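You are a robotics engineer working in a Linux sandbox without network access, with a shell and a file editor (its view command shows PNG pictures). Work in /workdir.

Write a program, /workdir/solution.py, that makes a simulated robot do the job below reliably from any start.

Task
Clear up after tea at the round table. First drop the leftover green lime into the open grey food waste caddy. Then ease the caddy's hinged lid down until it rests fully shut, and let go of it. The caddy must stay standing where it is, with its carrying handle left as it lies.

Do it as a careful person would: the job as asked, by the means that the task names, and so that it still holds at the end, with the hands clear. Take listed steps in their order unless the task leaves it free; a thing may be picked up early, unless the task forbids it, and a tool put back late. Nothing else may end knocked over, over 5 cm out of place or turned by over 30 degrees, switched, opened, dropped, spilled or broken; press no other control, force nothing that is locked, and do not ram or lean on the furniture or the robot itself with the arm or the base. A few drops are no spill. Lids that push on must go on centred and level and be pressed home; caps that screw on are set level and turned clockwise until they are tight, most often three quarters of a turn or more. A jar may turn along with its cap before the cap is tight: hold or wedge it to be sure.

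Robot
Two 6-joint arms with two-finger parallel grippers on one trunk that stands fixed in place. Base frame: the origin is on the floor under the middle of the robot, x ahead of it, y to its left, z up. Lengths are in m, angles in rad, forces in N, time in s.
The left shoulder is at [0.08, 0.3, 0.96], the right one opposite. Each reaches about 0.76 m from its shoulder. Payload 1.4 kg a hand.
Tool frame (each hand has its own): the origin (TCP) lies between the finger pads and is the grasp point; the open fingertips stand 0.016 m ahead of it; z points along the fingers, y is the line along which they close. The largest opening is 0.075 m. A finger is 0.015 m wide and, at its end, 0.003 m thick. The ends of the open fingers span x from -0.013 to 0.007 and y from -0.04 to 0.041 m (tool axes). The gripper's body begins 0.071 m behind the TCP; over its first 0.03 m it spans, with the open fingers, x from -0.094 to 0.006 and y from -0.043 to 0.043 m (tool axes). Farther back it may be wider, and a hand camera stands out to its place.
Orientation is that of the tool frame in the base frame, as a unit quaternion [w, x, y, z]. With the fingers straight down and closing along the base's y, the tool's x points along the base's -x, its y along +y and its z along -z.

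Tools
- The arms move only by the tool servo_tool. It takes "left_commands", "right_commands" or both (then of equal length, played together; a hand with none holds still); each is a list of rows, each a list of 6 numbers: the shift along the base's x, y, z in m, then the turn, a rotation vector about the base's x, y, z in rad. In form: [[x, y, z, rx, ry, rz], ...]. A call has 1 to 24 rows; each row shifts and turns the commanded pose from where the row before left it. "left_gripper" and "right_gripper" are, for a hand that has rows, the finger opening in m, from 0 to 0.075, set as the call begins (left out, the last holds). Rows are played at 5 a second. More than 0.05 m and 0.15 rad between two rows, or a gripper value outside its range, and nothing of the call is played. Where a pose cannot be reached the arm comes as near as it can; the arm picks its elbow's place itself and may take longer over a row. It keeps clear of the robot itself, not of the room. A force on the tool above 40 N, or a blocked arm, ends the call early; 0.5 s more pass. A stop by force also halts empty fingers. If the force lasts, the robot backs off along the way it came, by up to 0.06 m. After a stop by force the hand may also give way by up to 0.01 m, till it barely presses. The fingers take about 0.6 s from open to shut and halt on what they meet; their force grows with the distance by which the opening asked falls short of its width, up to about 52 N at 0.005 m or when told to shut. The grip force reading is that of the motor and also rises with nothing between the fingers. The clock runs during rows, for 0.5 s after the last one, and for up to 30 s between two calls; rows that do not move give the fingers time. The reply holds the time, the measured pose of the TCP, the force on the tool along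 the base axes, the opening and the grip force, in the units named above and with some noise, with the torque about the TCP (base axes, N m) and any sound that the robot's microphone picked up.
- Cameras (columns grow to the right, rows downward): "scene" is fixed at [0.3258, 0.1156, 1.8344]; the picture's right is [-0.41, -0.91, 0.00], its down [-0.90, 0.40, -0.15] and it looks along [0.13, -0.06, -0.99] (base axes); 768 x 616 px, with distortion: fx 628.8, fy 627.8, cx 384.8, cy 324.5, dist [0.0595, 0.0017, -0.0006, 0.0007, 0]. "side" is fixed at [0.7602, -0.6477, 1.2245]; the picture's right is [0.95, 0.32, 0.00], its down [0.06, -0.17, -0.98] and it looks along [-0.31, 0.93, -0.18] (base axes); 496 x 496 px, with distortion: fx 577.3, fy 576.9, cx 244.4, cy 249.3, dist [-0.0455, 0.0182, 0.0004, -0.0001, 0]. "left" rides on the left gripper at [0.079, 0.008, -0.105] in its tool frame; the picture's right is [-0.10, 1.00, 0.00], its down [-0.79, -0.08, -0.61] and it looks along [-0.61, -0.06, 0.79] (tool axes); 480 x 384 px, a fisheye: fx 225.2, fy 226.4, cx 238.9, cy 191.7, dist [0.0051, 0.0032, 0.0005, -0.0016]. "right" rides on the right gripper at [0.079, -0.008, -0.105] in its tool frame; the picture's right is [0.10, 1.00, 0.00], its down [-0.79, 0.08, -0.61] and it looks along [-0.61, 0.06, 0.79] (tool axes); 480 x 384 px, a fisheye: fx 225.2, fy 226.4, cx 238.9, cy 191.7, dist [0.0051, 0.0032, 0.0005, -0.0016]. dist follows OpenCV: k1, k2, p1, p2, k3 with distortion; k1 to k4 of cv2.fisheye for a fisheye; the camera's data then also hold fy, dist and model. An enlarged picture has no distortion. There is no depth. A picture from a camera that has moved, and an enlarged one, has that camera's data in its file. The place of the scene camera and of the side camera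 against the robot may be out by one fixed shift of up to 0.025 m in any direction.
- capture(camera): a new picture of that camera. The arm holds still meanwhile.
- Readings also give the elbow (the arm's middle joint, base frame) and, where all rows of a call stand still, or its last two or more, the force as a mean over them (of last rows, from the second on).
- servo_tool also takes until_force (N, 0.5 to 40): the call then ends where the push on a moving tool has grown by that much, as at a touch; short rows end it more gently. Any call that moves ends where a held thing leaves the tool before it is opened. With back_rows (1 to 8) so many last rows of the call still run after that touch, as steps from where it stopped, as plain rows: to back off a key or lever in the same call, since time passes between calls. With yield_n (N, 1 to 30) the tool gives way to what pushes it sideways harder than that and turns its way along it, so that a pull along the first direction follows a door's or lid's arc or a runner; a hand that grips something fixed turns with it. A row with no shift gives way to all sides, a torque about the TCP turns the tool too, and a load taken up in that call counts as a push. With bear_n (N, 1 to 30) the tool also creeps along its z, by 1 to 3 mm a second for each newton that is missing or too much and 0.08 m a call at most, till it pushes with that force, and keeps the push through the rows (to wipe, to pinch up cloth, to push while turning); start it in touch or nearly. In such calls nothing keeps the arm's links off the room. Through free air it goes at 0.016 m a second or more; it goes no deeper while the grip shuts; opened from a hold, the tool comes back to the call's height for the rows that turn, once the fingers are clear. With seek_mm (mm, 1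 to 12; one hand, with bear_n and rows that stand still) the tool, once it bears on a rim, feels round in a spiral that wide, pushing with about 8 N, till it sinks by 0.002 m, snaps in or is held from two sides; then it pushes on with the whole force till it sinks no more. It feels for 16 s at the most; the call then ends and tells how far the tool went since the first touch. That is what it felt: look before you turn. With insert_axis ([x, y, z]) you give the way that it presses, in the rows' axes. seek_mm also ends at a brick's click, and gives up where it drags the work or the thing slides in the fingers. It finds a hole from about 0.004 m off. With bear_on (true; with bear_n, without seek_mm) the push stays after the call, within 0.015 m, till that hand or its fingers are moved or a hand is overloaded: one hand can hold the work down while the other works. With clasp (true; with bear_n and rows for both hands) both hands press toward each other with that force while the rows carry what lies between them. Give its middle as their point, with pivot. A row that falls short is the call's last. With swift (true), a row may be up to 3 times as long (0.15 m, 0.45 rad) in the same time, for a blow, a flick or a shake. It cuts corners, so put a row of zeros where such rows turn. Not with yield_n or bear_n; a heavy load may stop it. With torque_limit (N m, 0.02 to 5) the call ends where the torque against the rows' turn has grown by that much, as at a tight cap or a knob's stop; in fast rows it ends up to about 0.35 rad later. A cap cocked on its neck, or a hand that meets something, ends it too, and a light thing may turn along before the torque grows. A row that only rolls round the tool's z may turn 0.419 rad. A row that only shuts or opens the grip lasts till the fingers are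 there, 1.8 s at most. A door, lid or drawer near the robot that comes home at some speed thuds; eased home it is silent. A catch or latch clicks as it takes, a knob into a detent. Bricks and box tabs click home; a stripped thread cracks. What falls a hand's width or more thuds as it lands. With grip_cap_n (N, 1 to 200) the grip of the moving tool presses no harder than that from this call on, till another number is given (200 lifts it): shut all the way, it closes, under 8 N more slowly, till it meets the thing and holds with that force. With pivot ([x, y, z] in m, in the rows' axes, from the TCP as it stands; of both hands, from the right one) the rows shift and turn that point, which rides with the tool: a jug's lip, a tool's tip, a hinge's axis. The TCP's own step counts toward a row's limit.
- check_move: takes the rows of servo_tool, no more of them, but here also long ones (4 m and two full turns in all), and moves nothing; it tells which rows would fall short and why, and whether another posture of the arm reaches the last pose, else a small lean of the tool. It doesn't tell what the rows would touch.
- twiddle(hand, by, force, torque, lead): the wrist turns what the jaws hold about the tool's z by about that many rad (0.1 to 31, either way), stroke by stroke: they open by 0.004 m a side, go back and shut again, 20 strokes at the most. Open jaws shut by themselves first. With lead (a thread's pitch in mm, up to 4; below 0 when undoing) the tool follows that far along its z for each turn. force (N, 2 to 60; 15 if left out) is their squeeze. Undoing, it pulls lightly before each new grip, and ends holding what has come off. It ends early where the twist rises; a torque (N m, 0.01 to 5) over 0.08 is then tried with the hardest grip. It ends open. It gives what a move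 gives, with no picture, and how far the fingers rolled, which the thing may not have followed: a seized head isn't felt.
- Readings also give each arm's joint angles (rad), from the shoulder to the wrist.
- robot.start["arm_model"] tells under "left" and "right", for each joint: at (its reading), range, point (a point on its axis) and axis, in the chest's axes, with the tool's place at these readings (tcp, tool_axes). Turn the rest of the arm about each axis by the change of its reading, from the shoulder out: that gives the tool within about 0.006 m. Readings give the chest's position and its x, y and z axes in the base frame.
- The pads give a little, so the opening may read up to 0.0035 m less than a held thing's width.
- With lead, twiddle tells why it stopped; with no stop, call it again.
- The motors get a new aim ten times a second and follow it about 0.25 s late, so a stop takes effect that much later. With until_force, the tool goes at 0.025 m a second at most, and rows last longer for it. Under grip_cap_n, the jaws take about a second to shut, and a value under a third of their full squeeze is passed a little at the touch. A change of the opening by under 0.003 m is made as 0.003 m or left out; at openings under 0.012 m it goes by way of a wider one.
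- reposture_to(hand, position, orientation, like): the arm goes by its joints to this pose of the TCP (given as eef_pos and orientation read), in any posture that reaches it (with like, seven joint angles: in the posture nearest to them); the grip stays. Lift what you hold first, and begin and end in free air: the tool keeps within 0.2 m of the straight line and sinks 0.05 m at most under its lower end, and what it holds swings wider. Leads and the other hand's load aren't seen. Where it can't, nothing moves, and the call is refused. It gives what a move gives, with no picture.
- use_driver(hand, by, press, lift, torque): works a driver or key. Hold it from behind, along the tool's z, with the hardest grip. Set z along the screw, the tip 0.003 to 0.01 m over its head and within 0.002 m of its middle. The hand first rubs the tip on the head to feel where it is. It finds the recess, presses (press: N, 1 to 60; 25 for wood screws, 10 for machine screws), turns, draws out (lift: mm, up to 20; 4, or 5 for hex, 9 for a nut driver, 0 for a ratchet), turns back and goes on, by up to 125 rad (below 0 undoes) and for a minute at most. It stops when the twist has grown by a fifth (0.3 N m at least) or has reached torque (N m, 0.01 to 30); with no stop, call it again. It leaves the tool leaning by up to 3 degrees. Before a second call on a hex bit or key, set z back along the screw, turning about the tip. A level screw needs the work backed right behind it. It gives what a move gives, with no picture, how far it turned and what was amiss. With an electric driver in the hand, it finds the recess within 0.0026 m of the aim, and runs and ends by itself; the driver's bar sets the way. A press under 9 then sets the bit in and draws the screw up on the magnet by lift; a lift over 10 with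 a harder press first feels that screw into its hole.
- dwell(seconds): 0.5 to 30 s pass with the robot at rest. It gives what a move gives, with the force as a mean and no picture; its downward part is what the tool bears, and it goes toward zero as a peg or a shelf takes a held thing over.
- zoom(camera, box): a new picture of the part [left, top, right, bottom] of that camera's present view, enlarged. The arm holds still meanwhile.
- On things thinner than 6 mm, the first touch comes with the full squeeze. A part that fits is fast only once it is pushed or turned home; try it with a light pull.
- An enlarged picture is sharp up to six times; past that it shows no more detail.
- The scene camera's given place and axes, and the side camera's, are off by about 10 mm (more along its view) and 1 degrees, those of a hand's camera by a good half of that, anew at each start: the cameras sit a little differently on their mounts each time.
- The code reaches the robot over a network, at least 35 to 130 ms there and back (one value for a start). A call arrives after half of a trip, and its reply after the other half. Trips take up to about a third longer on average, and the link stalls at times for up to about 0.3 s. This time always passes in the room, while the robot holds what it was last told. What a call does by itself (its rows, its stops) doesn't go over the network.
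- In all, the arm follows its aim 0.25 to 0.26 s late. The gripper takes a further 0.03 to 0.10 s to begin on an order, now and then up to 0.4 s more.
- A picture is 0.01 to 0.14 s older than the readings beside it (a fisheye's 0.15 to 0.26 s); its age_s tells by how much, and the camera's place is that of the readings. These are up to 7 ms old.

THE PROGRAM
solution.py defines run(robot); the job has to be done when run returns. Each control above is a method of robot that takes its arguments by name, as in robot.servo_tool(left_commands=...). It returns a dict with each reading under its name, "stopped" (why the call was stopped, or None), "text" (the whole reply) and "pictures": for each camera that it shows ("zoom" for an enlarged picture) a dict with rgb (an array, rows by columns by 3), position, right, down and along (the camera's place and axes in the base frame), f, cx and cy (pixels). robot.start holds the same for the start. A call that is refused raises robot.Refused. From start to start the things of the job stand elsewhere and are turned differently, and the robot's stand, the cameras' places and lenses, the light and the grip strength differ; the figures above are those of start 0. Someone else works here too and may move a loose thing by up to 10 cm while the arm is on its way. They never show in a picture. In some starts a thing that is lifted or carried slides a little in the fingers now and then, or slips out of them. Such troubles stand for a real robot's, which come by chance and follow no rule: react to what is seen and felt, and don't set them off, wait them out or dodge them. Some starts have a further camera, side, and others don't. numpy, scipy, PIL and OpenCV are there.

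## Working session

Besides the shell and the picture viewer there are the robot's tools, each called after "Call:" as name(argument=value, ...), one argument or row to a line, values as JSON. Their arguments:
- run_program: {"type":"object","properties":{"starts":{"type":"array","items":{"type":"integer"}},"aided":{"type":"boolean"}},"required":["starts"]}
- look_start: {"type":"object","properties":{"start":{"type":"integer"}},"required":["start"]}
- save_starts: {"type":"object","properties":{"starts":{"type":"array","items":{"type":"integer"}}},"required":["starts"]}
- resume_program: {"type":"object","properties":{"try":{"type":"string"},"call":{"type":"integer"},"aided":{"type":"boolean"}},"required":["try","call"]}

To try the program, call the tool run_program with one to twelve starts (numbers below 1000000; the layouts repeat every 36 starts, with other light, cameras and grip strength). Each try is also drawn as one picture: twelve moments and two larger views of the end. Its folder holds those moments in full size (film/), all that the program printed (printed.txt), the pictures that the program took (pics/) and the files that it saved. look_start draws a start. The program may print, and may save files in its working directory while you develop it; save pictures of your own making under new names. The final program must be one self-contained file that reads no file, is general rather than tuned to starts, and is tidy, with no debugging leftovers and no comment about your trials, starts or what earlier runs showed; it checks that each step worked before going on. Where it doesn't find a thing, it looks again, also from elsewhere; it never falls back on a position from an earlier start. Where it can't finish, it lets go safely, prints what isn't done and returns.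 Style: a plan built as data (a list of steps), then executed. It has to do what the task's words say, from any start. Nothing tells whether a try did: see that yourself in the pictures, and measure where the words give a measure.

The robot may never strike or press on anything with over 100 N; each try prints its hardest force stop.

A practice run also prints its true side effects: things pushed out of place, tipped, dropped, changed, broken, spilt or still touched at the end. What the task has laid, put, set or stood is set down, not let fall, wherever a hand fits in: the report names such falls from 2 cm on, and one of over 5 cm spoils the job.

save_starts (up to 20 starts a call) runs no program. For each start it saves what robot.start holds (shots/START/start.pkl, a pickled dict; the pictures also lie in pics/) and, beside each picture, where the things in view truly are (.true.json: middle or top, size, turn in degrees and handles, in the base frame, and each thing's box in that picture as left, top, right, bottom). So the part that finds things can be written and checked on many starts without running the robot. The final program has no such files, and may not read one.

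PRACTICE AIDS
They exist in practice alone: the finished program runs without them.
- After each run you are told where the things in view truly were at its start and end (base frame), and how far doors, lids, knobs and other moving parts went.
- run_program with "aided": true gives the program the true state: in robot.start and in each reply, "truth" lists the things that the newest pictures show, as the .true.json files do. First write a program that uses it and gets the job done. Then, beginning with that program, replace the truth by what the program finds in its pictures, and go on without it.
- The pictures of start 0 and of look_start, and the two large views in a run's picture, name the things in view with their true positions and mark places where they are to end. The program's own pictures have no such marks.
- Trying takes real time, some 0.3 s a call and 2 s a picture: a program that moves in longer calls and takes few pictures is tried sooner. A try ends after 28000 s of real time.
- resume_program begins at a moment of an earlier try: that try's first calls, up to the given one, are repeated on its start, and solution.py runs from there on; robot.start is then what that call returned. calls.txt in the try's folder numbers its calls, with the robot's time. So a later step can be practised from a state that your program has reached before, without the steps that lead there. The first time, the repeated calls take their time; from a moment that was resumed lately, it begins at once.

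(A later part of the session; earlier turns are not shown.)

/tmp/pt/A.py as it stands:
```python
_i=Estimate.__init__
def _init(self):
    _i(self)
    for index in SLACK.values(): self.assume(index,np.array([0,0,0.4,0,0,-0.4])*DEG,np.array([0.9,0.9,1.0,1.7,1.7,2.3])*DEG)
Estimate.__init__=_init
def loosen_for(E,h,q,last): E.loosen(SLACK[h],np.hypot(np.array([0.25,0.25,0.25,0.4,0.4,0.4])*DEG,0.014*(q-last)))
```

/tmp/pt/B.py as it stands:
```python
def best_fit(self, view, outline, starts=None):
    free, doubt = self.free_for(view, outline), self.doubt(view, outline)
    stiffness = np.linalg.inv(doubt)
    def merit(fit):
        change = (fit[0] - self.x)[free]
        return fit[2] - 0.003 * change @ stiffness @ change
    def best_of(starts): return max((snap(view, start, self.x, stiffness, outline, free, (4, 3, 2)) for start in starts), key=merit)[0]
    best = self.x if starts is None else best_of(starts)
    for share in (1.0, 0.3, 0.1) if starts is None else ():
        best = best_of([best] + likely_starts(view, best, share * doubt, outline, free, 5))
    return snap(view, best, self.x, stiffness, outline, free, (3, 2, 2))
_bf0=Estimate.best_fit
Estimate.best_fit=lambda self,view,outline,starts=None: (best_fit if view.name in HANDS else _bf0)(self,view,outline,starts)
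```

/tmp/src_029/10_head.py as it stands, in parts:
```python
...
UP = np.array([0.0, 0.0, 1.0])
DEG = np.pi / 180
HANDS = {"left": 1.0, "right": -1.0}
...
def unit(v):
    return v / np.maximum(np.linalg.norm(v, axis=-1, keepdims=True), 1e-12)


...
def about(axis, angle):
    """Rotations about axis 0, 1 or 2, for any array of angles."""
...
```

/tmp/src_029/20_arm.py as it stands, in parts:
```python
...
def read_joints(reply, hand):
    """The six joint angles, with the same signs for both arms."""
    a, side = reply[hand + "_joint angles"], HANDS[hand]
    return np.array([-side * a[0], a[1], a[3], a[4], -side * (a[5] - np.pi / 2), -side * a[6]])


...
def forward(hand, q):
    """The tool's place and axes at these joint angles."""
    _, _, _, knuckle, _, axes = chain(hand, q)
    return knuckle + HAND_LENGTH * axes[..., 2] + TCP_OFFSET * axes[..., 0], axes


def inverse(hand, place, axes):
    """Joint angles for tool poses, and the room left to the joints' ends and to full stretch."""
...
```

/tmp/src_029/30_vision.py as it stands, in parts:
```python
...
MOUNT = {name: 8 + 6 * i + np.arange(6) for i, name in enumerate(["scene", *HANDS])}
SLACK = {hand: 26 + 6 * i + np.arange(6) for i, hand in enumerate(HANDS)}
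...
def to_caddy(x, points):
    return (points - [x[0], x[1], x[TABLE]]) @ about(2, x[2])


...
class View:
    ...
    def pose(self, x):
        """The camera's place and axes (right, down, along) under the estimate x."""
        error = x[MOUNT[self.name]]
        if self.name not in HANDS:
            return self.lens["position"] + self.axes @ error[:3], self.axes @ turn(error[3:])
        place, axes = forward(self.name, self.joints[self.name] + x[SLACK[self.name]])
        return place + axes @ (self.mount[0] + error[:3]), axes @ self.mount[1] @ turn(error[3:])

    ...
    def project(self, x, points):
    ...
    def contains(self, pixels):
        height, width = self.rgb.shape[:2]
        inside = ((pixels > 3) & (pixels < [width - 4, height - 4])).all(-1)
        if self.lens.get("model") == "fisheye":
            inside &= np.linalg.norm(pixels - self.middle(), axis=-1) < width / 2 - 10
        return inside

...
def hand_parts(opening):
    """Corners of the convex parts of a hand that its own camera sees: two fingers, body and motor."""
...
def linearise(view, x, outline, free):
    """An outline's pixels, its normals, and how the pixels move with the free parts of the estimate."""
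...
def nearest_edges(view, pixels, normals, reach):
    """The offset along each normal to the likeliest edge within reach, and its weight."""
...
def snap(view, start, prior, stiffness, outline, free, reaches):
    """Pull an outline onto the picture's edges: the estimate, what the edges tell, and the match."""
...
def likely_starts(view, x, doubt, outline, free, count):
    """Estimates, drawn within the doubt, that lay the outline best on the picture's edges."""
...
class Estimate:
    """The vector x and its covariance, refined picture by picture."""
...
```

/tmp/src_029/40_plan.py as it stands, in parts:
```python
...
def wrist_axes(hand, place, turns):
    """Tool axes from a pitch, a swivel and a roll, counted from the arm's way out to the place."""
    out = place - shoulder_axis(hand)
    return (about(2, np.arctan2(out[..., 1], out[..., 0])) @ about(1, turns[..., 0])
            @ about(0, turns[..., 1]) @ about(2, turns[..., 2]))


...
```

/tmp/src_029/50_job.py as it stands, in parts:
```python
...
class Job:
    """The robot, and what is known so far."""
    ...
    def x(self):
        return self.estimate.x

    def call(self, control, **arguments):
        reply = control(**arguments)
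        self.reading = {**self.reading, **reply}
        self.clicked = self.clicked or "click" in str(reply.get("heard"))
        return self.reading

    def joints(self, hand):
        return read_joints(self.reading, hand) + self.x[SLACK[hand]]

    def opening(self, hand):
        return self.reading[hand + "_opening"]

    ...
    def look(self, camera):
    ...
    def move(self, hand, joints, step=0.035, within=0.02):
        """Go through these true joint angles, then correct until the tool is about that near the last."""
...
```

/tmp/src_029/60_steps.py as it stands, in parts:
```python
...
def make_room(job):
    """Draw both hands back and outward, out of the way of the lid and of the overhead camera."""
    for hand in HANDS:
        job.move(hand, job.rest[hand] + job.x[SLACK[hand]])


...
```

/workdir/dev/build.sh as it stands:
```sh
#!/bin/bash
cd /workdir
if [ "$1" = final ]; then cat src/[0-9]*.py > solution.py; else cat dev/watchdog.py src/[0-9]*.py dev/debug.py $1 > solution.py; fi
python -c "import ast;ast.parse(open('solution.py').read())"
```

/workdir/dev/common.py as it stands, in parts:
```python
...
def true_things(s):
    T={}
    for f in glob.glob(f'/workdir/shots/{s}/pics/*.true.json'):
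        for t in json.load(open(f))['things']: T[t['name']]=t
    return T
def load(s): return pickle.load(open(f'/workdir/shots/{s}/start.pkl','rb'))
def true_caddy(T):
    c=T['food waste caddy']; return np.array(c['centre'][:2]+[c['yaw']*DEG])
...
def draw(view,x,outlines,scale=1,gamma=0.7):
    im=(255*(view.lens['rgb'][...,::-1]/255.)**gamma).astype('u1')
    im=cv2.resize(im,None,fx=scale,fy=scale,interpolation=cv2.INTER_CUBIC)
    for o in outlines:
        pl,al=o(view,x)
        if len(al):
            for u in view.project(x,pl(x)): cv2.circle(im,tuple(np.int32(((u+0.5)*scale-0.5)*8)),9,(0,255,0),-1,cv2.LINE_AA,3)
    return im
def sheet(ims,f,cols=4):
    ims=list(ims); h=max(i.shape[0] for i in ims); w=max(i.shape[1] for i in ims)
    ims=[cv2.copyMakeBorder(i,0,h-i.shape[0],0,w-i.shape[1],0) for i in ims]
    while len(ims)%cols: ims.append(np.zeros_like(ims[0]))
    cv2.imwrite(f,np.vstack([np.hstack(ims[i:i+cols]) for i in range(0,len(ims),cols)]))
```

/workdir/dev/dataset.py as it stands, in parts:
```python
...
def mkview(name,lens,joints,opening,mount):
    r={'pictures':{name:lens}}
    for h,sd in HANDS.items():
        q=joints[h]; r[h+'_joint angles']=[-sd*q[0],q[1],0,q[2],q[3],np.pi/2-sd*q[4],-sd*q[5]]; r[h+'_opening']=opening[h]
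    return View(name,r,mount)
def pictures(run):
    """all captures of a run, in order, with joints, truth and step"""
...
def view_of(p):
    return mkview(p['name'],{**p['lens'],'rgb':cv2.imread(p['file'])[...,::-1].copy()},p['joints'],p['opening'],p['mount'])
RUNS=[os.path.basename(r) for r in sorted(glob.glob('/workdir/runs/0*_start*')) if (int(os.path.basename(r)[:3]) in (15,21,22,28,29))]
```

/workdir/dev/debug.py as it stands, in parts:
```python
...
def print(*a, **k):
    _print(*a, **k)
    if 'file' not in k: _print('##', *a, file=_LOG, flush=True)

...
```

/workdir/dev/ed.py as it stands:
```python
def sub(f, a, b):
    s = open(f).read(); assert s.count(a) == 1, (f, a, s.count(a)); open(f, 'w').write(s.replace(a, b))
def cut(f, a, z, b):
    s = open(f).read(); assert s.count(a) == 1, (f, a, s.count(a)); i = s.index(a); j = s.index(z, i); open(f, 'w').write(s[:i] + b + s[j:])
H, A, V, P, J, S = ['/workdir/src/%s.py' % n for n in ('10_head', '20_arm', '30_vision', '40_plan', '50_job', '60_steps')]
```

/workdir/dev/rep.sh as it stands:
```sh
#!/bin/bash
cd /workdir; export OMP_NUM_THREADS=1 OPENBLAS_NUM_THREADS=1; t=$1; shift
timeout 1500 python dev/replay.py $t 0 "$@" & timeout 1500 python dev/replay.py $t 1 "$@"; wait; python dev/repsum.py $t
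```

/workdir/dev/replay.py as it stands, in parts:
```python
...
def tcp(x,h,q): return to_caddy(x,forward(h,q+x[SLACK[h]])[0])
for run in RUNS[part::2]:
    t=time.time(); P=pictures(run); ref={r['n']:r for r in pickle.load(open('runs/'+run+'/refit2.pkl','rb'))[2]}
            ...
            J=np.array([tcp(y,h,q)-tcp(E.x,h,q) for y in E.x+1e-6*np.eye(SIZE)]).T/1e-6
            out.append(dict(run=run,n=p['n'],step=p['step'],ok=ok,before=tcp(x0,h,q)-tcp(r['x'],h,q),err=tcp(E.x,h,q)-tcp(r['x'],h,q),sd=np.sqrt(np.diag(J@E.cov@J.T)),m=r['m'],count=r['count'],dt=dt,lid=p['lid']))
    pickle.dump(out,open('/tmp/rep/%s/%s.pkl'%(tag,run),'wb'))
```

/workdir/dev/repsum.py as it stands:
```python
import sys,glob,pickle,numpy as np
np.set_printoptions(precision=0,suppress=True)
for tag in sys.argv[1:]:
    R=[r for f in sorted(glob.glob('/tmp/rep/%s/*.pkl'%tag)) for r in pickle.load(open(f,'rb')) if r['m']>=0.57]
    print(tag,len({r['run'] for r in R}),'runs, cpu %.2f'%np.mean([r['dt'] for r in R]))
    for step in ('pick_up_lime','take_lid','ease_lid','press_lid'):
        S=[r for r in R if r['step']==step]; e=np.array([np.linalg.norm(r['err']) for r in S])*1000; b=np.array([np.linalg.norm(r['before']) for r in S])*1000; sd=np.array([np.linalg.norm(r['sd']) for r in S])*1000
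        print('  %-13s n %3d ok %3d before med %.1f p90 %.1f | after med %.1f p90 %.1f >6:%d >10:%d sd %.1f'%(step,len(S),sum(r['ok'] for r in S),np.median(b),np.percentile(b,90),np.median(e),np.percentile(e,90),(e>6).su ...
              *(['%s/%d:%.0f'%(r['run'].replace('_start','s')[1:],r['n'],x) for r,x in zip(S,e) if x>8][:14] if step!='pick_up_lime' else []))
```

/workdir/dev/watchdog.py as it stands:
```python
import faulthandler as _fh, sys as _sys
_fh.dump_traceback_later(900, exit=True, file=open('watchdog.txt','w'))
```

```bash
cd /workdir; python - <<'EOF'
exec(open('dev/ed.py').read())
sub('dev/replay.py',"dt=dt,lid=p['lid'])","dt=dt,lid=p['lid'],x=E.x.copy(),cov=E.cov.copy())")
sub('dev/replay.py',"for run in RUNS[part::2]:","if os.environ.get('ONLY'): RUNS=[r for r in RUNS if r in os.environ['ONLY'].split()]\nfor run in RUNS[part::2]:")
EOF
export ONLY="028_start94 021_start17 022_start61 015_start6 021_start13 015_start11"; dev/rep.sh X /tmp/pt/A.py /tmp/pt/B.py >/dev/null; cat > /tmp/t2.py <<'EOF'
exec(open('/workdir/dev/dataset.py').read())
np.set_printoptions(precision=1)
ims=[]
for run,n in [('028_start94',39),('021_start17',53),('022_start61',48),('015_start6',31),('021_start13',33),('015_start11',34)]:
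    bx,bc,res=pickle.load(open('runs/'+run+'/refit2.pkl','rb')); f={r['n']:r for r in res}[n]; r=[r for r in pickle.load(open('/tmp/rep/X/%s.pkl'%run,'rb')) if r['n']==n][0]
    v=view_of([p for p in pictures(run) if p['n']==n][0]); h=v.name; place,ax=forward(h,f['q']+f['x'][SLACK[h]]); R=about(2,f['x'][2]).T@ax
    ce=(to_caddy(r['x'],v.pose(r['x'])[0])-to_caddy(f['x'],v.pose(f['x'])[0]))@R
    m=MOUNT[h]; sc=np.r_[[1000]*3,[1/DEG]*3]
    print(run,n,'tcp',r['err']@R*1000,'cam',ce*1000,'mount ref',bx[m]*sc,'sd',np.sqrt(np.diag(bc)[m])*sc,'filter',r['x'][m]*sc)
    ims+= [draw(v,f['x'],[caddy_outline,finger_outline]),draw(v,r['x'],[caddy_outline,finger_outline])]
sheet(ims,'dev/a.png',4)
EOF
python /tmp/t2.py
```

```text
028_start94 39 tcp [-0.9  0.  14.1] cam [-2.3 -1.6 13.1] mount ref [-1.   2.   3.8 -0.1  0.2  0.1] sd [0.6 1.  1.1 0.4 0.4 0.3] filter [-0.9  1.8  3.9 -0.1  0.2  0.1]
021_start17 53 tcp [  3.4  -5.6 -18.1] cam [  4.3  -6.  -17.7] mount ref [ 3.9 -5.2 -0.7 -0.1  0.1  0.3] sd [0.8 1.1 1.3 0.4 0.4 0.3] filter [ 3.9 -5.3 -0.9 -0.   0.1  0.3]
022_start61 48 tcp [-0.8 -6.  11.6] cam [-1.2 -8.5 11.6] mount ref [-0.6  3.3  8.9  0.   0.1 -0.1] sd [0.5 1.  1.  0.4 0.4 0.3] filter [-0.4  2.5  9.2 -0.2  0.4 -0.1]
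015_start6 31 tcp [  0.9  -2.5 -14.2] cam [  1.9  -3.3 -13.4] mount ref [ 0.8 -1.8  5.  -0.1 -0.1 -0.1] sd [0.6 1.  0.9 0.4 0.4 0.3] filter [ 1.  -1.6  5.3 -0.3 -0.2 -0.2]
021_start13 33 tcp [ 1.1 -0.  11.7] cam [ 0.5  2.3 11.1] mount ref [ 2.1 -3.8  4.6  0.  -0.   0. ] sd [0.6 1.  1.1 0.4 0.4 0.3] filter [ 2.3 -3.8  4.9 -0.1 -0.1  0. ]
015_start11 34 tcp [-3.9  1.1 11.1] cam [-6.4  4.6  9.3] mount ref [ 4.6 -3.8 -7.4  0.1 -0.   0.2] sd [0.7 1.1 1.1 0.4 0.4 0.3] filter [ 4.5 -3.8 -7.7  0.1 -0.1  0.2]
```

View /workdir/dev/a.png

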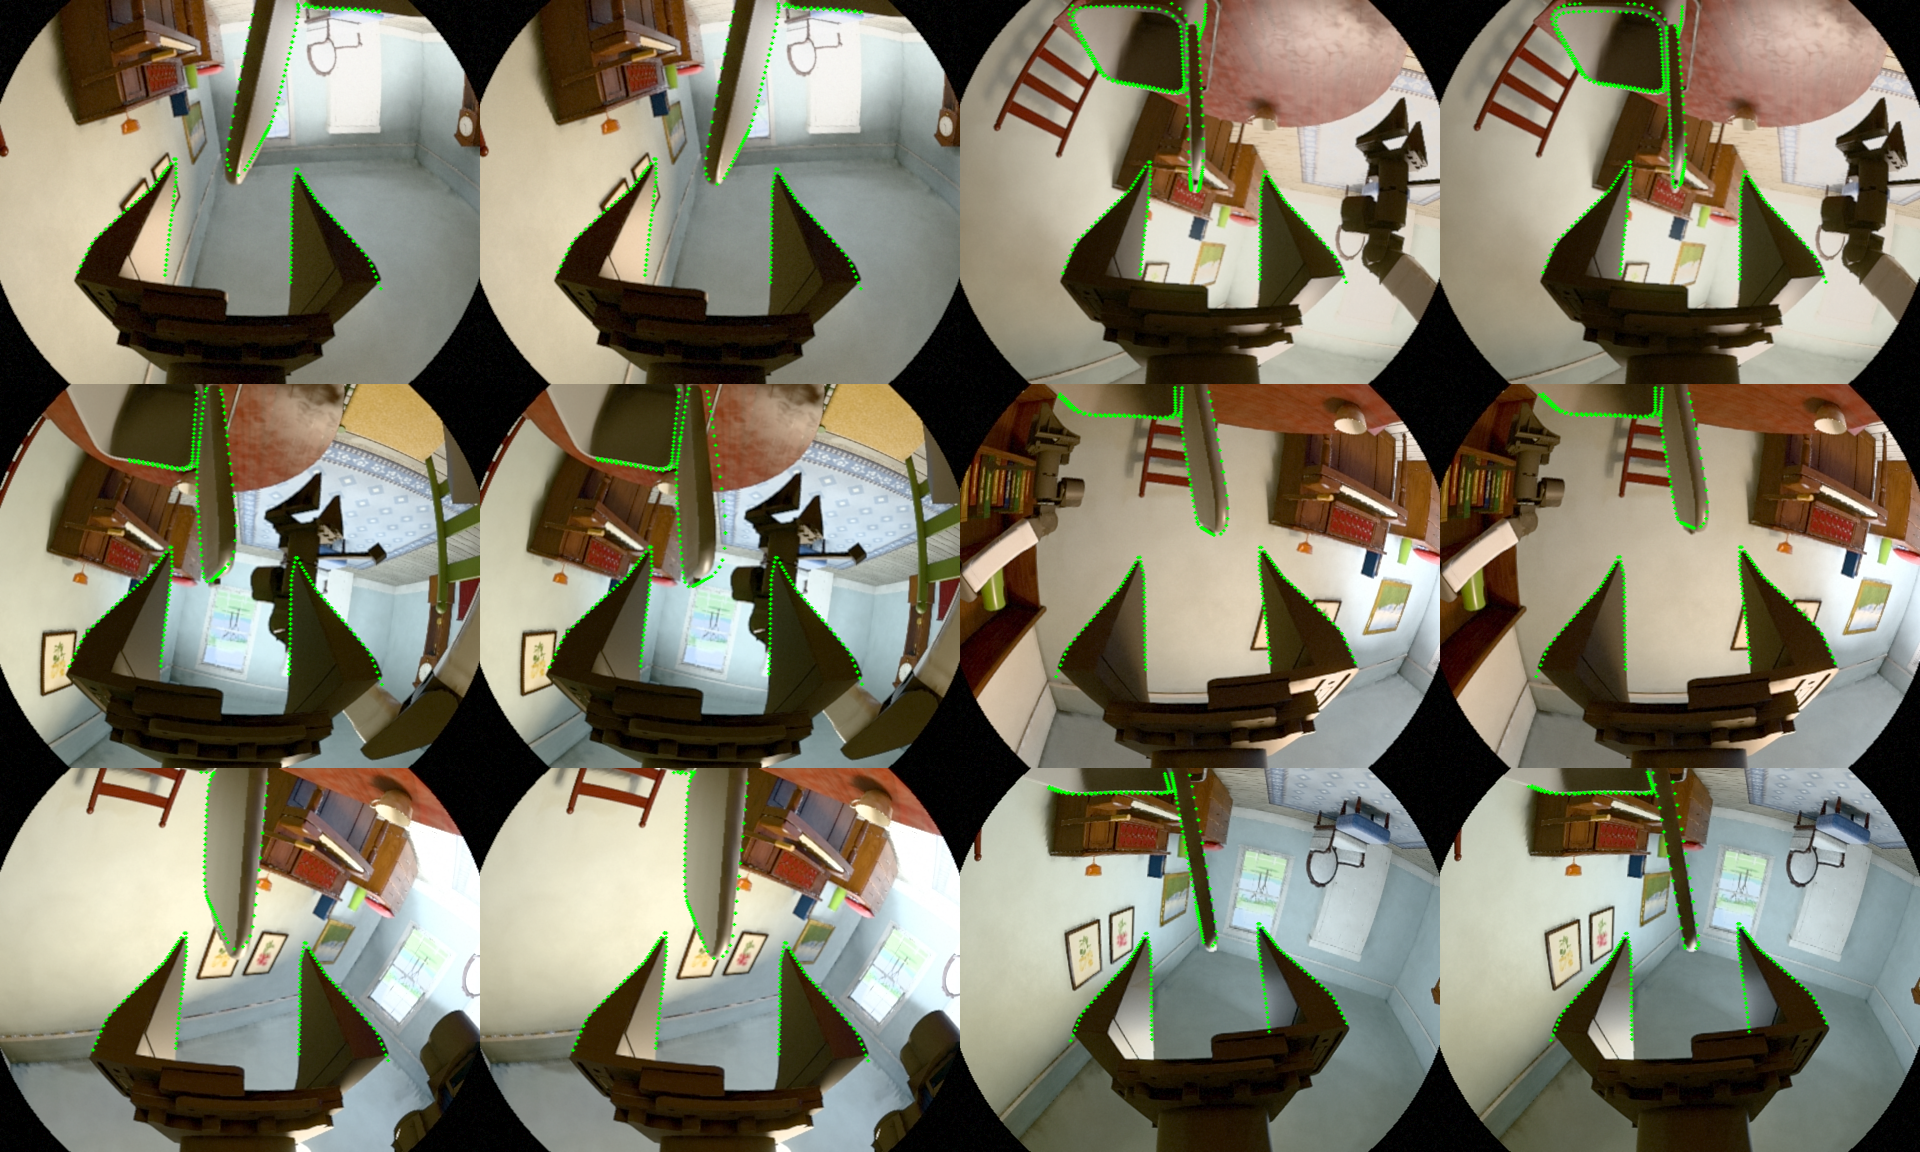

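```bash
cd /workdir; ls runs/029_start17/pics | head -12; ls runs/029_start17/film; cat > /tmp/t3.py <<'EOF'
exec(open('/workdir/dev/dataset.py').read())
ims=[]
for run in ['028_start94','029_start17','028_start37','029_start60','028_start101','028_start232','029_start109','029_start67']:
    P=pictures(run); i=[i for i,p in enumerate(P) if p['step']=='take_lid' and p['name']=='scene'][0]; p=dict(P[i]); p['joints']=P[i+1]['joints']; h=P[i+1]['name']
    c=pickle.load(open('runs/%s/chk_%03d_%s.pkl'%(run,P[i+1]['n'],h),'rb')); x=c['x']; v=view_of(p)
    place,ax=forward(h,p['joints'][h]+x[SLACK[h]]); u=v.project(x,place); S=3
    im=draw(v,x,[],S)
    for part in hand_parts(0.075)[:3]:
        cv2.polylines(im,[cv2.convexHull(np.int32((v.project(x,place+part@ax.T)+0.5)*S))],True,(0,255,0),1,cv2.LINE_AA)
    im=cv2.copyMakeBorder(im,300,300,300,300,0); a,b=np.int32(u*S)+300; ims.append(im[b-240:b+240,a-240:a+240])
sheet(ims,'dev/a.png',4)
EOF
python /tmp/t3.py
```

```text
000_left.json
000_left.png
000_right.json
000_right.png
000_scene.json
000_scene.png
000_side.json
000_side.png
004_left.json
004_left.png
007_right.json
007_right.png
00_0s.png
01_8s.png
02_12s.png
03_21s.png
04_28s.png
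05_42s.png
06_51s.png
07_64s.png
08_82s.png
09_95s.png
10_118s.png
11_130s.pngTraceback (most recent call last):
  File "/tmp/t3.py", line 5, in <module>
    c=pickle.load(open('runs/%s/chk_%03d_%s.pkl'%(run,P[i+1]['n'],h),'rb')); x=c['x']; v=view_of(p)
                  ~~~~^^^^^^^^^^^^^^^^^^^^^^^^^^^^^^^^^^^^^^^^^^^^^^^^^^^^
FileNotFoundError: [Errno 2] No such file or directory: 'runs/028_start94/chk_036_right.pkl'
```

View /workdir/dev/a.png

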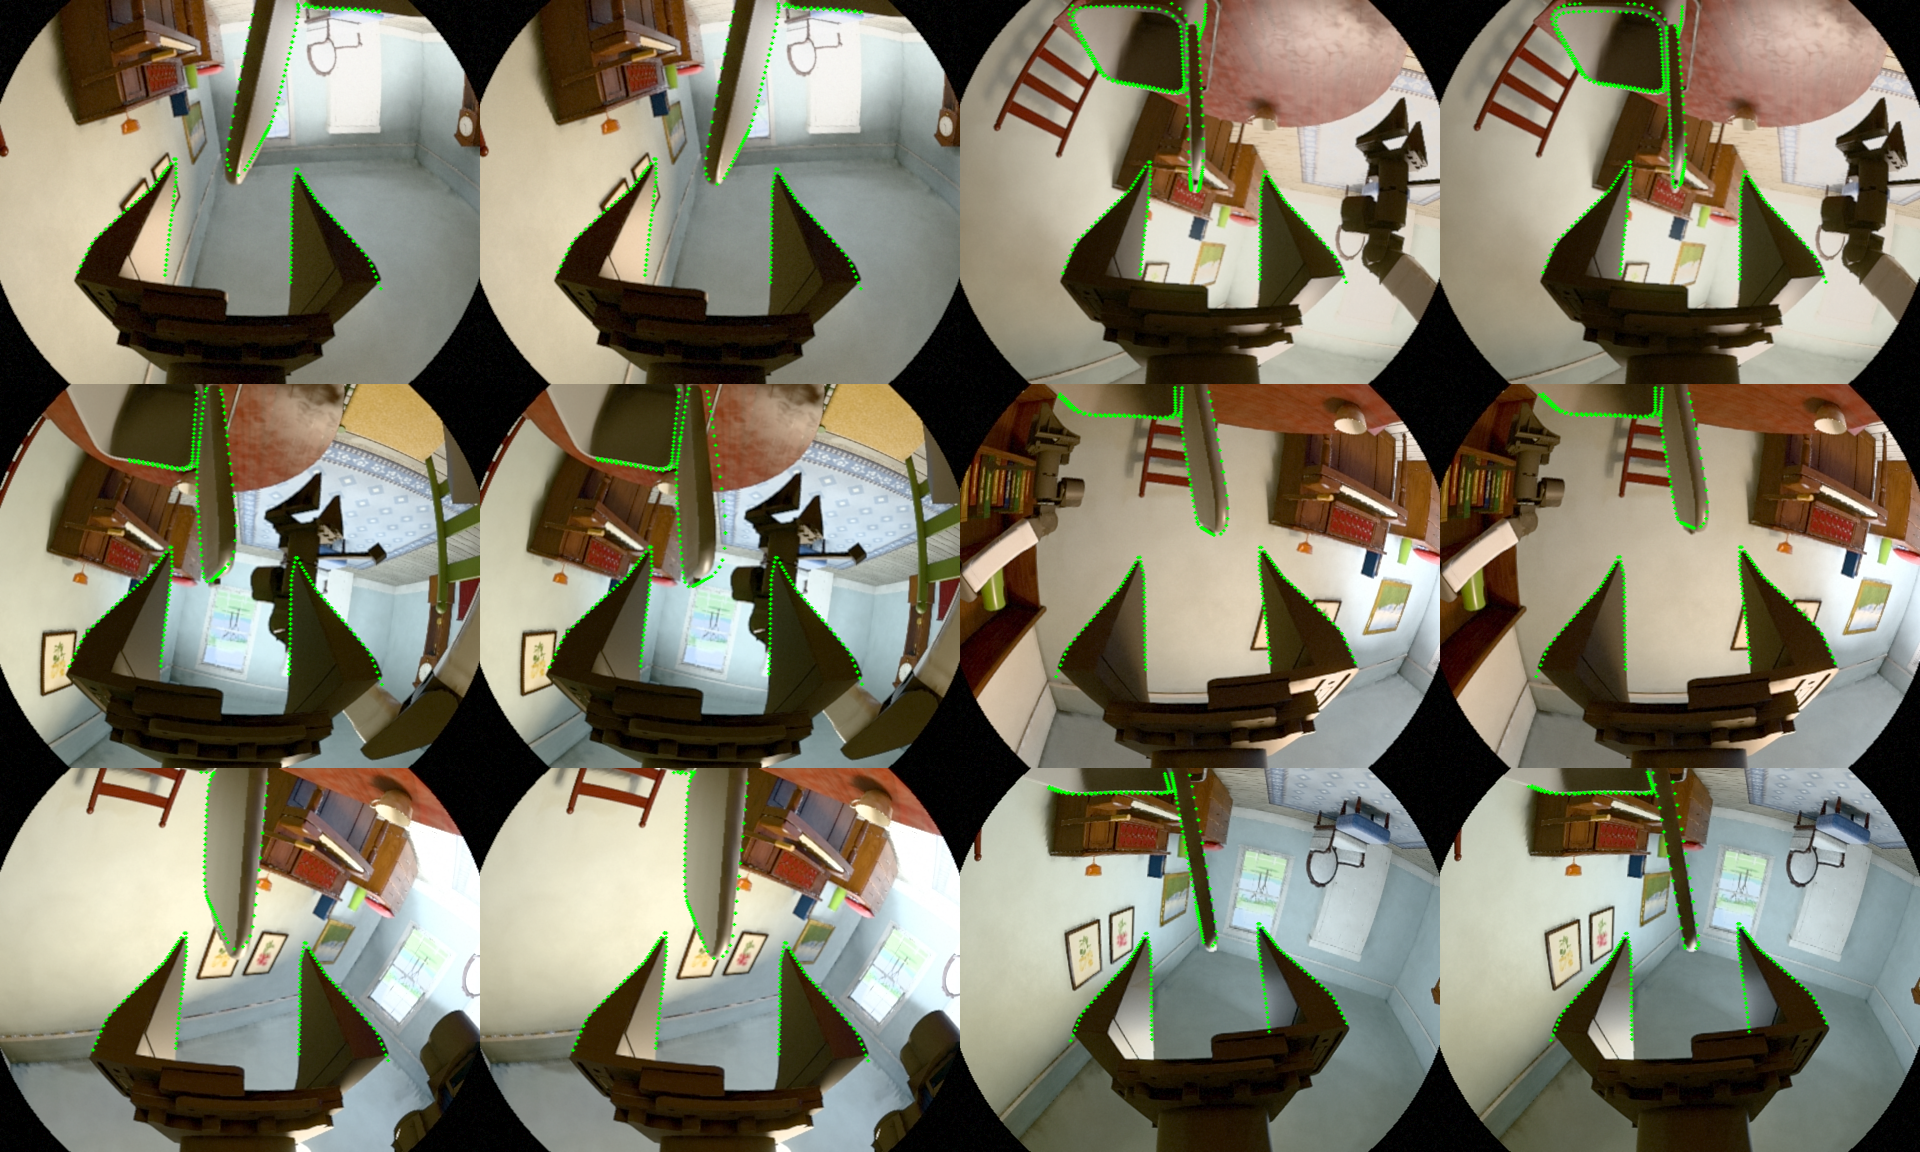

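```bash
cd /workdir; unset ONLY; dev/rep.sh base > /dev/null; python - <<'EOF'
s=open('/tmp/t3.py').read()
s=s.replace("c=pickle.load(open('runs/%s/chk_%03d_%s.pkl'%(run,P[i+1]['n'],h),'rb'))","c=[r for r in pickle.load(open('/tmp/rep/base/%s.pkl'%run,'rb')) if r['n']==P[i+1]['n']][0]")
open('/tmp/t3.py','w').write(s)
EOF
python /tmp/t3.py
```

```text
(no output)
```

View /workdir/dev/a.png

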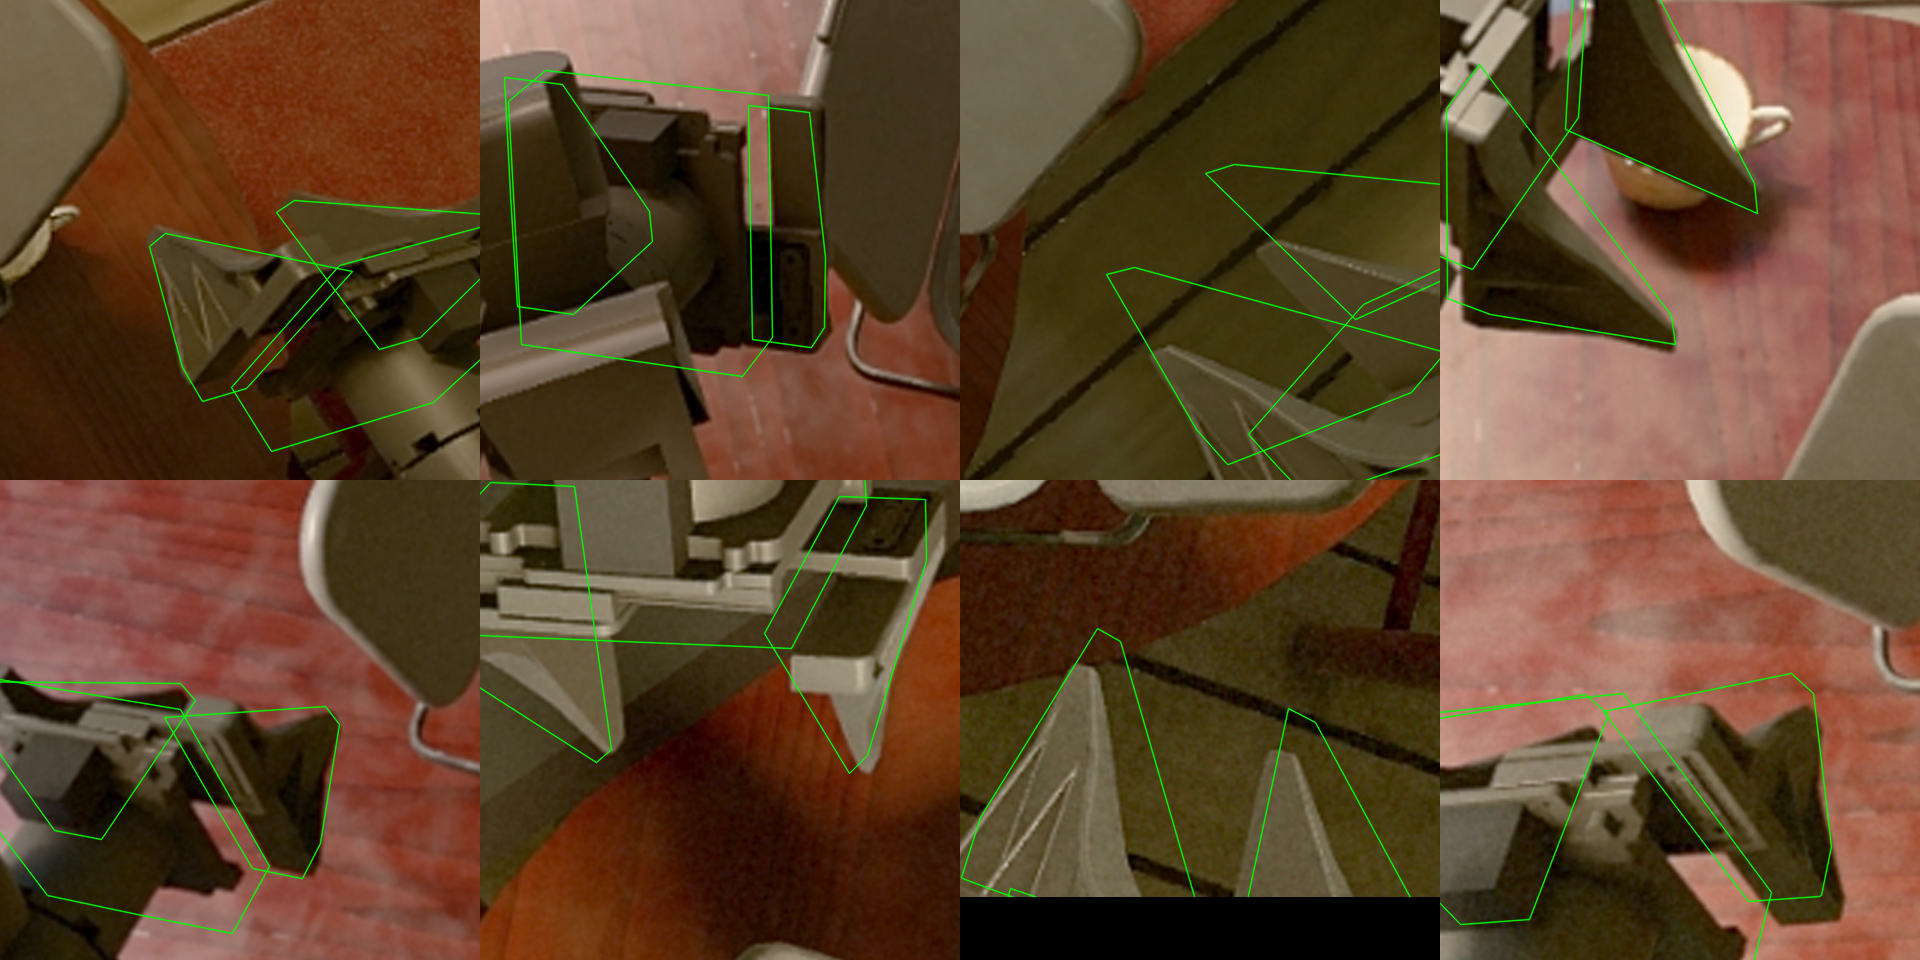

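```bash
cd /workdir; cat > dev/x_fing.py <<'EOF'


def run(robot):
    job = Job(robot); make_room(job); out = []
    v = job.look('scene'); hand = 'left'
    for k, (place, turns) in enumerate([([0.45, 0.25, 1.15], [100, 0, 0]), ([0.45, 0.25, 1.15], [100, 0, 90]), ([0.45, 0.25, 1.15], [100, 0, -90]), ([0.45, 0.25, 1.15], [100, 0, 45]), ([0.45, 0.25, 1.15], [100, 0, -45]), ([0.42, 0.25, 1.25], [60, 0, 0]), ([0.42, 0.25, 1.25], [60, 0, 60])]):
        place = np.array(place); q, room = inverse(hand, place, wrist_axes(hand, place, np.array(turns) * DEG))
        job.move(hand, q + job.x[SLACK[hand]])
        r = job.call(robot.dwell, seconds=0.5)
        u = v.project(job.x, place - 0.03 * wrist_axes(hand, place, np.array(turns) * DEG)[:, 2])
        r = job.call(robot.zoom, camera='scene', box=[int(u[0] - 100), int(u[1] - 100), int(u[0] + 100), int(u[1] + 100)])
        out.append(dict(lens=r['pictures']['zoom'], joints={h: read_joints(r, h) for h in HANDS}, opening={h: r[h + '_opening'] for h in HANDS}))
    _pickle.dump(out, open('zooms.pkl', 'wb'))
EOF
dev/build.sh dev/x_fing.py; python - <<'EOF'
exec(open('/workdir/dev/common.py').read())
for place, turns in [([0.45, 0.25, 1.15], [100, 0, 0]), ([0.45, 0.25, 1.15], [100, 0, 90]), ([0.45, 0.25, 1.15], [100, 0, -90]),([0.42, 0.25, 1.25], [60, 0, 0]), ([0.42, 0.25, 1.25], [60, 0, 60])]:
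    place=np.array(place); print(inverse('left', place, wrist_axes('left', place, np.array(turns) * DEG)))
for s in range(8): print(s,true_caddy(true_things(s)))
EOF
```

```text
(array([-0.128, -0.414,  2.092,  0.067,  0.   ,  0.   ]), np.float64(0.9621366349702201))
(array([-0.317, -0.437,  2.276, -0.091, -0.187,  1.537]), np.float64(0.5215381114122004))
(array([ 0.062, -0.437,  2.276, -0.091,  0.187, -1.537]), np.float64(0.5215381114122006))
(array([-0.138, -0.552,  2.431, -0.831,  0.   , -0.   ]), np.float64(0.6234006527077649))
(array([-0.319, -0.472,  2.47 , -0.958, -0.157,  1.138]), np.float64(0.5781449753485528))
0 [0.573 0.025 0.349]
1 [ 0.565 -0.146 -2.042]
2 [ 0.6   -0.132 -0.855]
3 [ 0.548 -0.139  0.454]
4 [ 0.566 -0.054 -2.129]
5 [ 0.626  0.037 -0.908]
6 [ 0.437 -0.038 -0.698]
7 [ 0.534 -0.067 -0.785]
```

Call:
run_program(
  starts=[2],
  aided=true,
)

```text
start 2: the program ran to its end; ended at 39 s after 25 calls; force stops 0; side effects: none; picture: runs/031_start2/film.png
truly, at the start (base frame, m): lime middle [0.463, 0.041, 0.744], turned -165.0 degrees; food waste caddy middle [0.6, -0.132, 0.819], turned -49.0 degrees; food waste caddy lid middle [0.699, -0.047, 1.004], turned to 108.0 degrees (shut 0.0, open 108.0); food waste caddy handle middle [0.671, -0.071, 0.878], turned to -94.0 degrees (shut -94.0, open 94.0); cornflower teacup middle [0.791, -0.271, 0.754], turned -59.0 degrees
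truly, at the end (base frame, m): lime middle [0.463, 0.041, 0.744], turned -165.0 degrees; food waste caddy middle [0.6, -0.132, 0.819], turned -49.0 degrees; food waste caddy lid middle [0.699, -0.047, 1.004], turned to 108.0 degrees (shut 0.0, open 108.0); food waste caddy handle middle [0.671, -0.071, 0.878], turned to -94.0 degrees (shut -94.0, open 94.0); cloth-bound book middle [0.059, -0.63, 0.995], turned 137.0 degrees; cloth-bound book middle [0.092, -0.662, 1.0], turned 134.0 degrees; cloth-bound book middle [0.122, -0.695, 1.006], turned 134.0 degrees; cloth-bound book middle [0.156, -0.727, 1.011], turned 134.0 degrees
truly, parts that move: food waste caddy lid turns from 0 (shut) to 108 (open) degrees: 108 at the start, 108 to 108 on the way, 108 at the end; food waste caddy handle turns from -94 (shut) to 94 (open) degrees: -94 at the start, -94 to -94 on the way, -94 at the end
```

```bash
cd /workdir; python - <<'EOF'
exec(open('/workdir/dev/common.py').read())
Z=pickle.load(open(sorted(glob.glob('runs/*_start2/zooms.pkl'))[-1],'rb'))
print({k:(v if k!='rgb' else v.shape) for k,v in Z[0]['lens'].items()})
sheet([cv2.resize((255*(z['lens']['rgb'][...,::-1]/255.)**0.6).astype('u1'),(500,500)) for z in Z],'dev/a.png',4)
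EOF
```

```text
{'position': array([ 0.182, -0.126,  1.818]), 'right': array([ 0.416, -0.909,  0.   ]), 'down': array([-0.81 , -0.371, -0.455]), 'along': array([ 0.413,  0.189, -0.891]), 'f': 2032.6, 'cx': 1041.6, 'cy': 397.4, 'age_s': 0.112, 'rgb': (614, 768, 3)}
```

View /workdir/dev/a.png

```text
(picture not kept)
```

```bash
cd /workdir; cat > dev/fitfinger3.py <<'EOF'
exec(open('/workdir/dev/dataset.py').read())
class Shell2:
    def __init__(self, rings, spacing, crease=None):
        onward = np.roll(rings, -1, 1)
        faces = unit(np.cross(onward[:-1] - rings[:-1], rings[1:] - rings[:-1]))
        below = np.concatenate([np.broadcast_to(-UP, faces[:1].shape), faces])
        above = np.concatenate([faces, np.broadcast_to(UP, faces[:1].shape)])
        K,Jn=rings.shape[:2]
        E=[((k,j),(k,(j+1)%Jn),below[k,j],above[k,j]) for k in range(K) for j in range(Jn)]+[((k,j),(k+1,j),faces[k,j-1],faces[k,j]) for k in range(K-1) for j in range(Jn)]
        W=[];one=[];oth=[];al=[]
        for a,b,o,p in E:
            n=max(1,int(round(np.linalg.norm(rings[a]-rings[b])/spacing)))
            for t in (np.arange(n)+.5)/n:
                w=np.zeros((K,Jn)); w[a]=1-t; w[b]=t; W.append(w.ravel()); one.append(o); oth.append(p); al.append(unit(rings[b]-rings[a]))
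        self.W,self.one,self.other,self.along=map(np.array,(W,one,oth,al)); self.points=self.W@rings.reshape(-1,3)
    def shown(self,eye):
        s=eye-self.points; return ((s*self.one).sum(1)>0)!=((s*self.other).sum(1)>0)
def rings_of(S): return np.array([[(hi,t,z),(lo,t,z),(lo,0,z),(hi,0,z)] for z,lo,hi,t in S])
S0=np.array([(-0.064,-0.092,0.007,0.024),(-0.053,-0.092,0.007,0.024),(-0.045,-0.066,0.007,0.021),(-0.035,-0.048,0.007,0.017),(-0.018,-0.031,0.007,0.010),(0.0,-0.015,0.007,0.005),(0.015,-0.002,0.007,0.003)])
def inside(S,p):
    z=p[...,2]; lo,hi,t=[np.interp(z,S[:,0],S[:,i]) for i in (1,2,3)]
    return np.max([lo-p[...,0],p[...,0]-hi,-p[...,1],p[...,1]-t,S[0,0]-z,z-S[-1,0]],0)
def fingers(S,v,x,hand):
    sh=Shell2(rings_of(S),0.003); q=v.joints[hand]+x[SLACK[hand]]; place,ax=forward(hand,q); eye=(v.pose(x)[0]-place)@ax; half=v.opening[hand]/2
    W=[];sg=[];al=[]
    for s in (1,-1):
        k=sh.shown(eye*[1,s,1]-[0,half,0]); W.append(sh.W[k]); sg+=[s]*k.sum(); al.append(sh.along[k]*[1,s,1])
    W=np.vstack(W); sg=np.array(sg); al=np.vstack(al); M=np.c_[np.ones(len(sg)),sg,np.ones(len(sg))]
    pts=lambda S:(W@rings_of(S).reshape(-1,3)+[0,half,0])*M
    p=pts(S); line=p[:,None]+unit(eye-p)[:,None]*np.arange(0.004,0.2,0.004)[:,None]; f=line.copy(); f[...,1]=np.abs(f[...,1])-half
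    body=(line[...,2]<-0.064)&(np.abs(line[...,0]+0.044)<0.05)&(np.abs(line[...,1])<0.064)&(line[...,2]>-0.1)|((line[...,2]<-0.1)&(np.hypot(line[...,0]+0.044,line[...,1])<0.04))
    ok=(inside(S,f).min(1)>-0.0005)&~body.any(1)&(p[:,2]>-0.063)&v.contains(v.project(x,place+p@ax.T))
    def placed(y,S=S):
        place,ax=forward(hand,v.joints[hand]+y[SLACK[hand]]); return place+pts(S)[ok]@ax.T
    return placed,al[ok]@ax.T
if __name__=='__main__':
    Z=pickle.load(open('runs/031_start2/zooms.pkl','rb')); V=[mkview('scene',z['lens'],z['joints'],z['opening'],None) for z in Z]
    E=Estimate(); free=np.r_[MOUNT['scene'],SLACK['left']]; D=E.cov[np.ix_(free,free)]; K=np.linalg.inv(D); X=[]; S=S0.copy()
    for v in V:
        v.rgb=cv2.GaussianBlur(v.rgb,(0,0),0.5); o=lambda v,x:fingers(S,v,x,'left'); best=X[-1] if X else E.x
        for share in (1,.3,.1,.03):
            fits=[snap(v,s,E.x,K,o,free,(12,8,5,4)) for s in [best]+likely_starts(v,best,D*share,o,free,8)]; best=max(fits,key=lambda f:f[2])[0]
        X.append(best); print('%.2f'%max(f[2] for f in fits),flush=True)
    for it,reach in enumerate((10,8,6,6,4,4,4)):
        n=S.size; N=n+12*len(V); H=np.zeros((N,N)); b=np.zeros(N); sd=np.tile([0.002,0.004,0.002,0.002],len(S)); sd[-4]=0.0003; sd[2::4]=0.0005; H[:n,:n]=np.diag(sd**-2.); b[:n]=(S0-S).ravel()/sd**2
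        for i,(v,x) in enumerate(zip(V,X)):
            o=lambda v,x:fingers(S,v,x,'left'); pl,_=o(v,x); px,nr,sl=linearise(v,x,o,free); off,w=nearest_edges(v,px,nr,reach)
            Js=np.stack([v.project(x,pl(x,S+e.reshape(S.shape)))-px for e in 1e-5*np.eye(n)],-1)/1e-5
            A=np.zeros((len(px),N)); A[:,:n]=np.einsum('ni,nik->nk',nr,Js); sl_=slice(n+12*i,n+12*i+12); A[:,sl_]=np.einsum('ni,nik->nk',nr,sl)
            w=w/(1+(off/(0.5*reach))**2)/4; H+=A.T@(A*w[:,None]); b+=A.T@(w*off); H[sl_,sl_]+=K; b[sl_]+=K@(E.x-x)[free]
        d=np.linalg.solve(H,b); S=S+d[:n].reshape(S.shape)
        for i in range(len(V)): X[i]=X[i].copy(); X[i][free]+=d[n+12*i:n+12*i+12]
    print((S*1000).round(1)); pickle.dump(S,open('dev/finger3.pkl','wb'))
    sheet([draw(v,x,[lambda v,x:fingers(S,v,x,'left')],gamma=0.6)[50:600,50:700] for v,x in zip(V,X)][:7],'dev/a.png',4); cv2.imwrite('dev/a.png',cv2.resize(cv2.imread('dev/a.png'),None,fx=.75,fy=.75,interpolation=cv2.INTER_AREA))
EOF
timeout 500 python dev/fitfinger3.py
```

```text
0.57
0.69
0.62
0.60
0.74
0.54
0.53
[[-63.6 -90.1   7.1  25.9]
 [-54.1 -92.6   7.1  24.2]
 [-46.9 -66.6   6.7  22.2]
 [-34.5 -46.9   6.5  17.5]
 [-16.4 -30.7   7.    9.3]
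 [  0.  -16.9   7.4   5.1]
 [ 15.   -2.9   7.3   3.1]]
```

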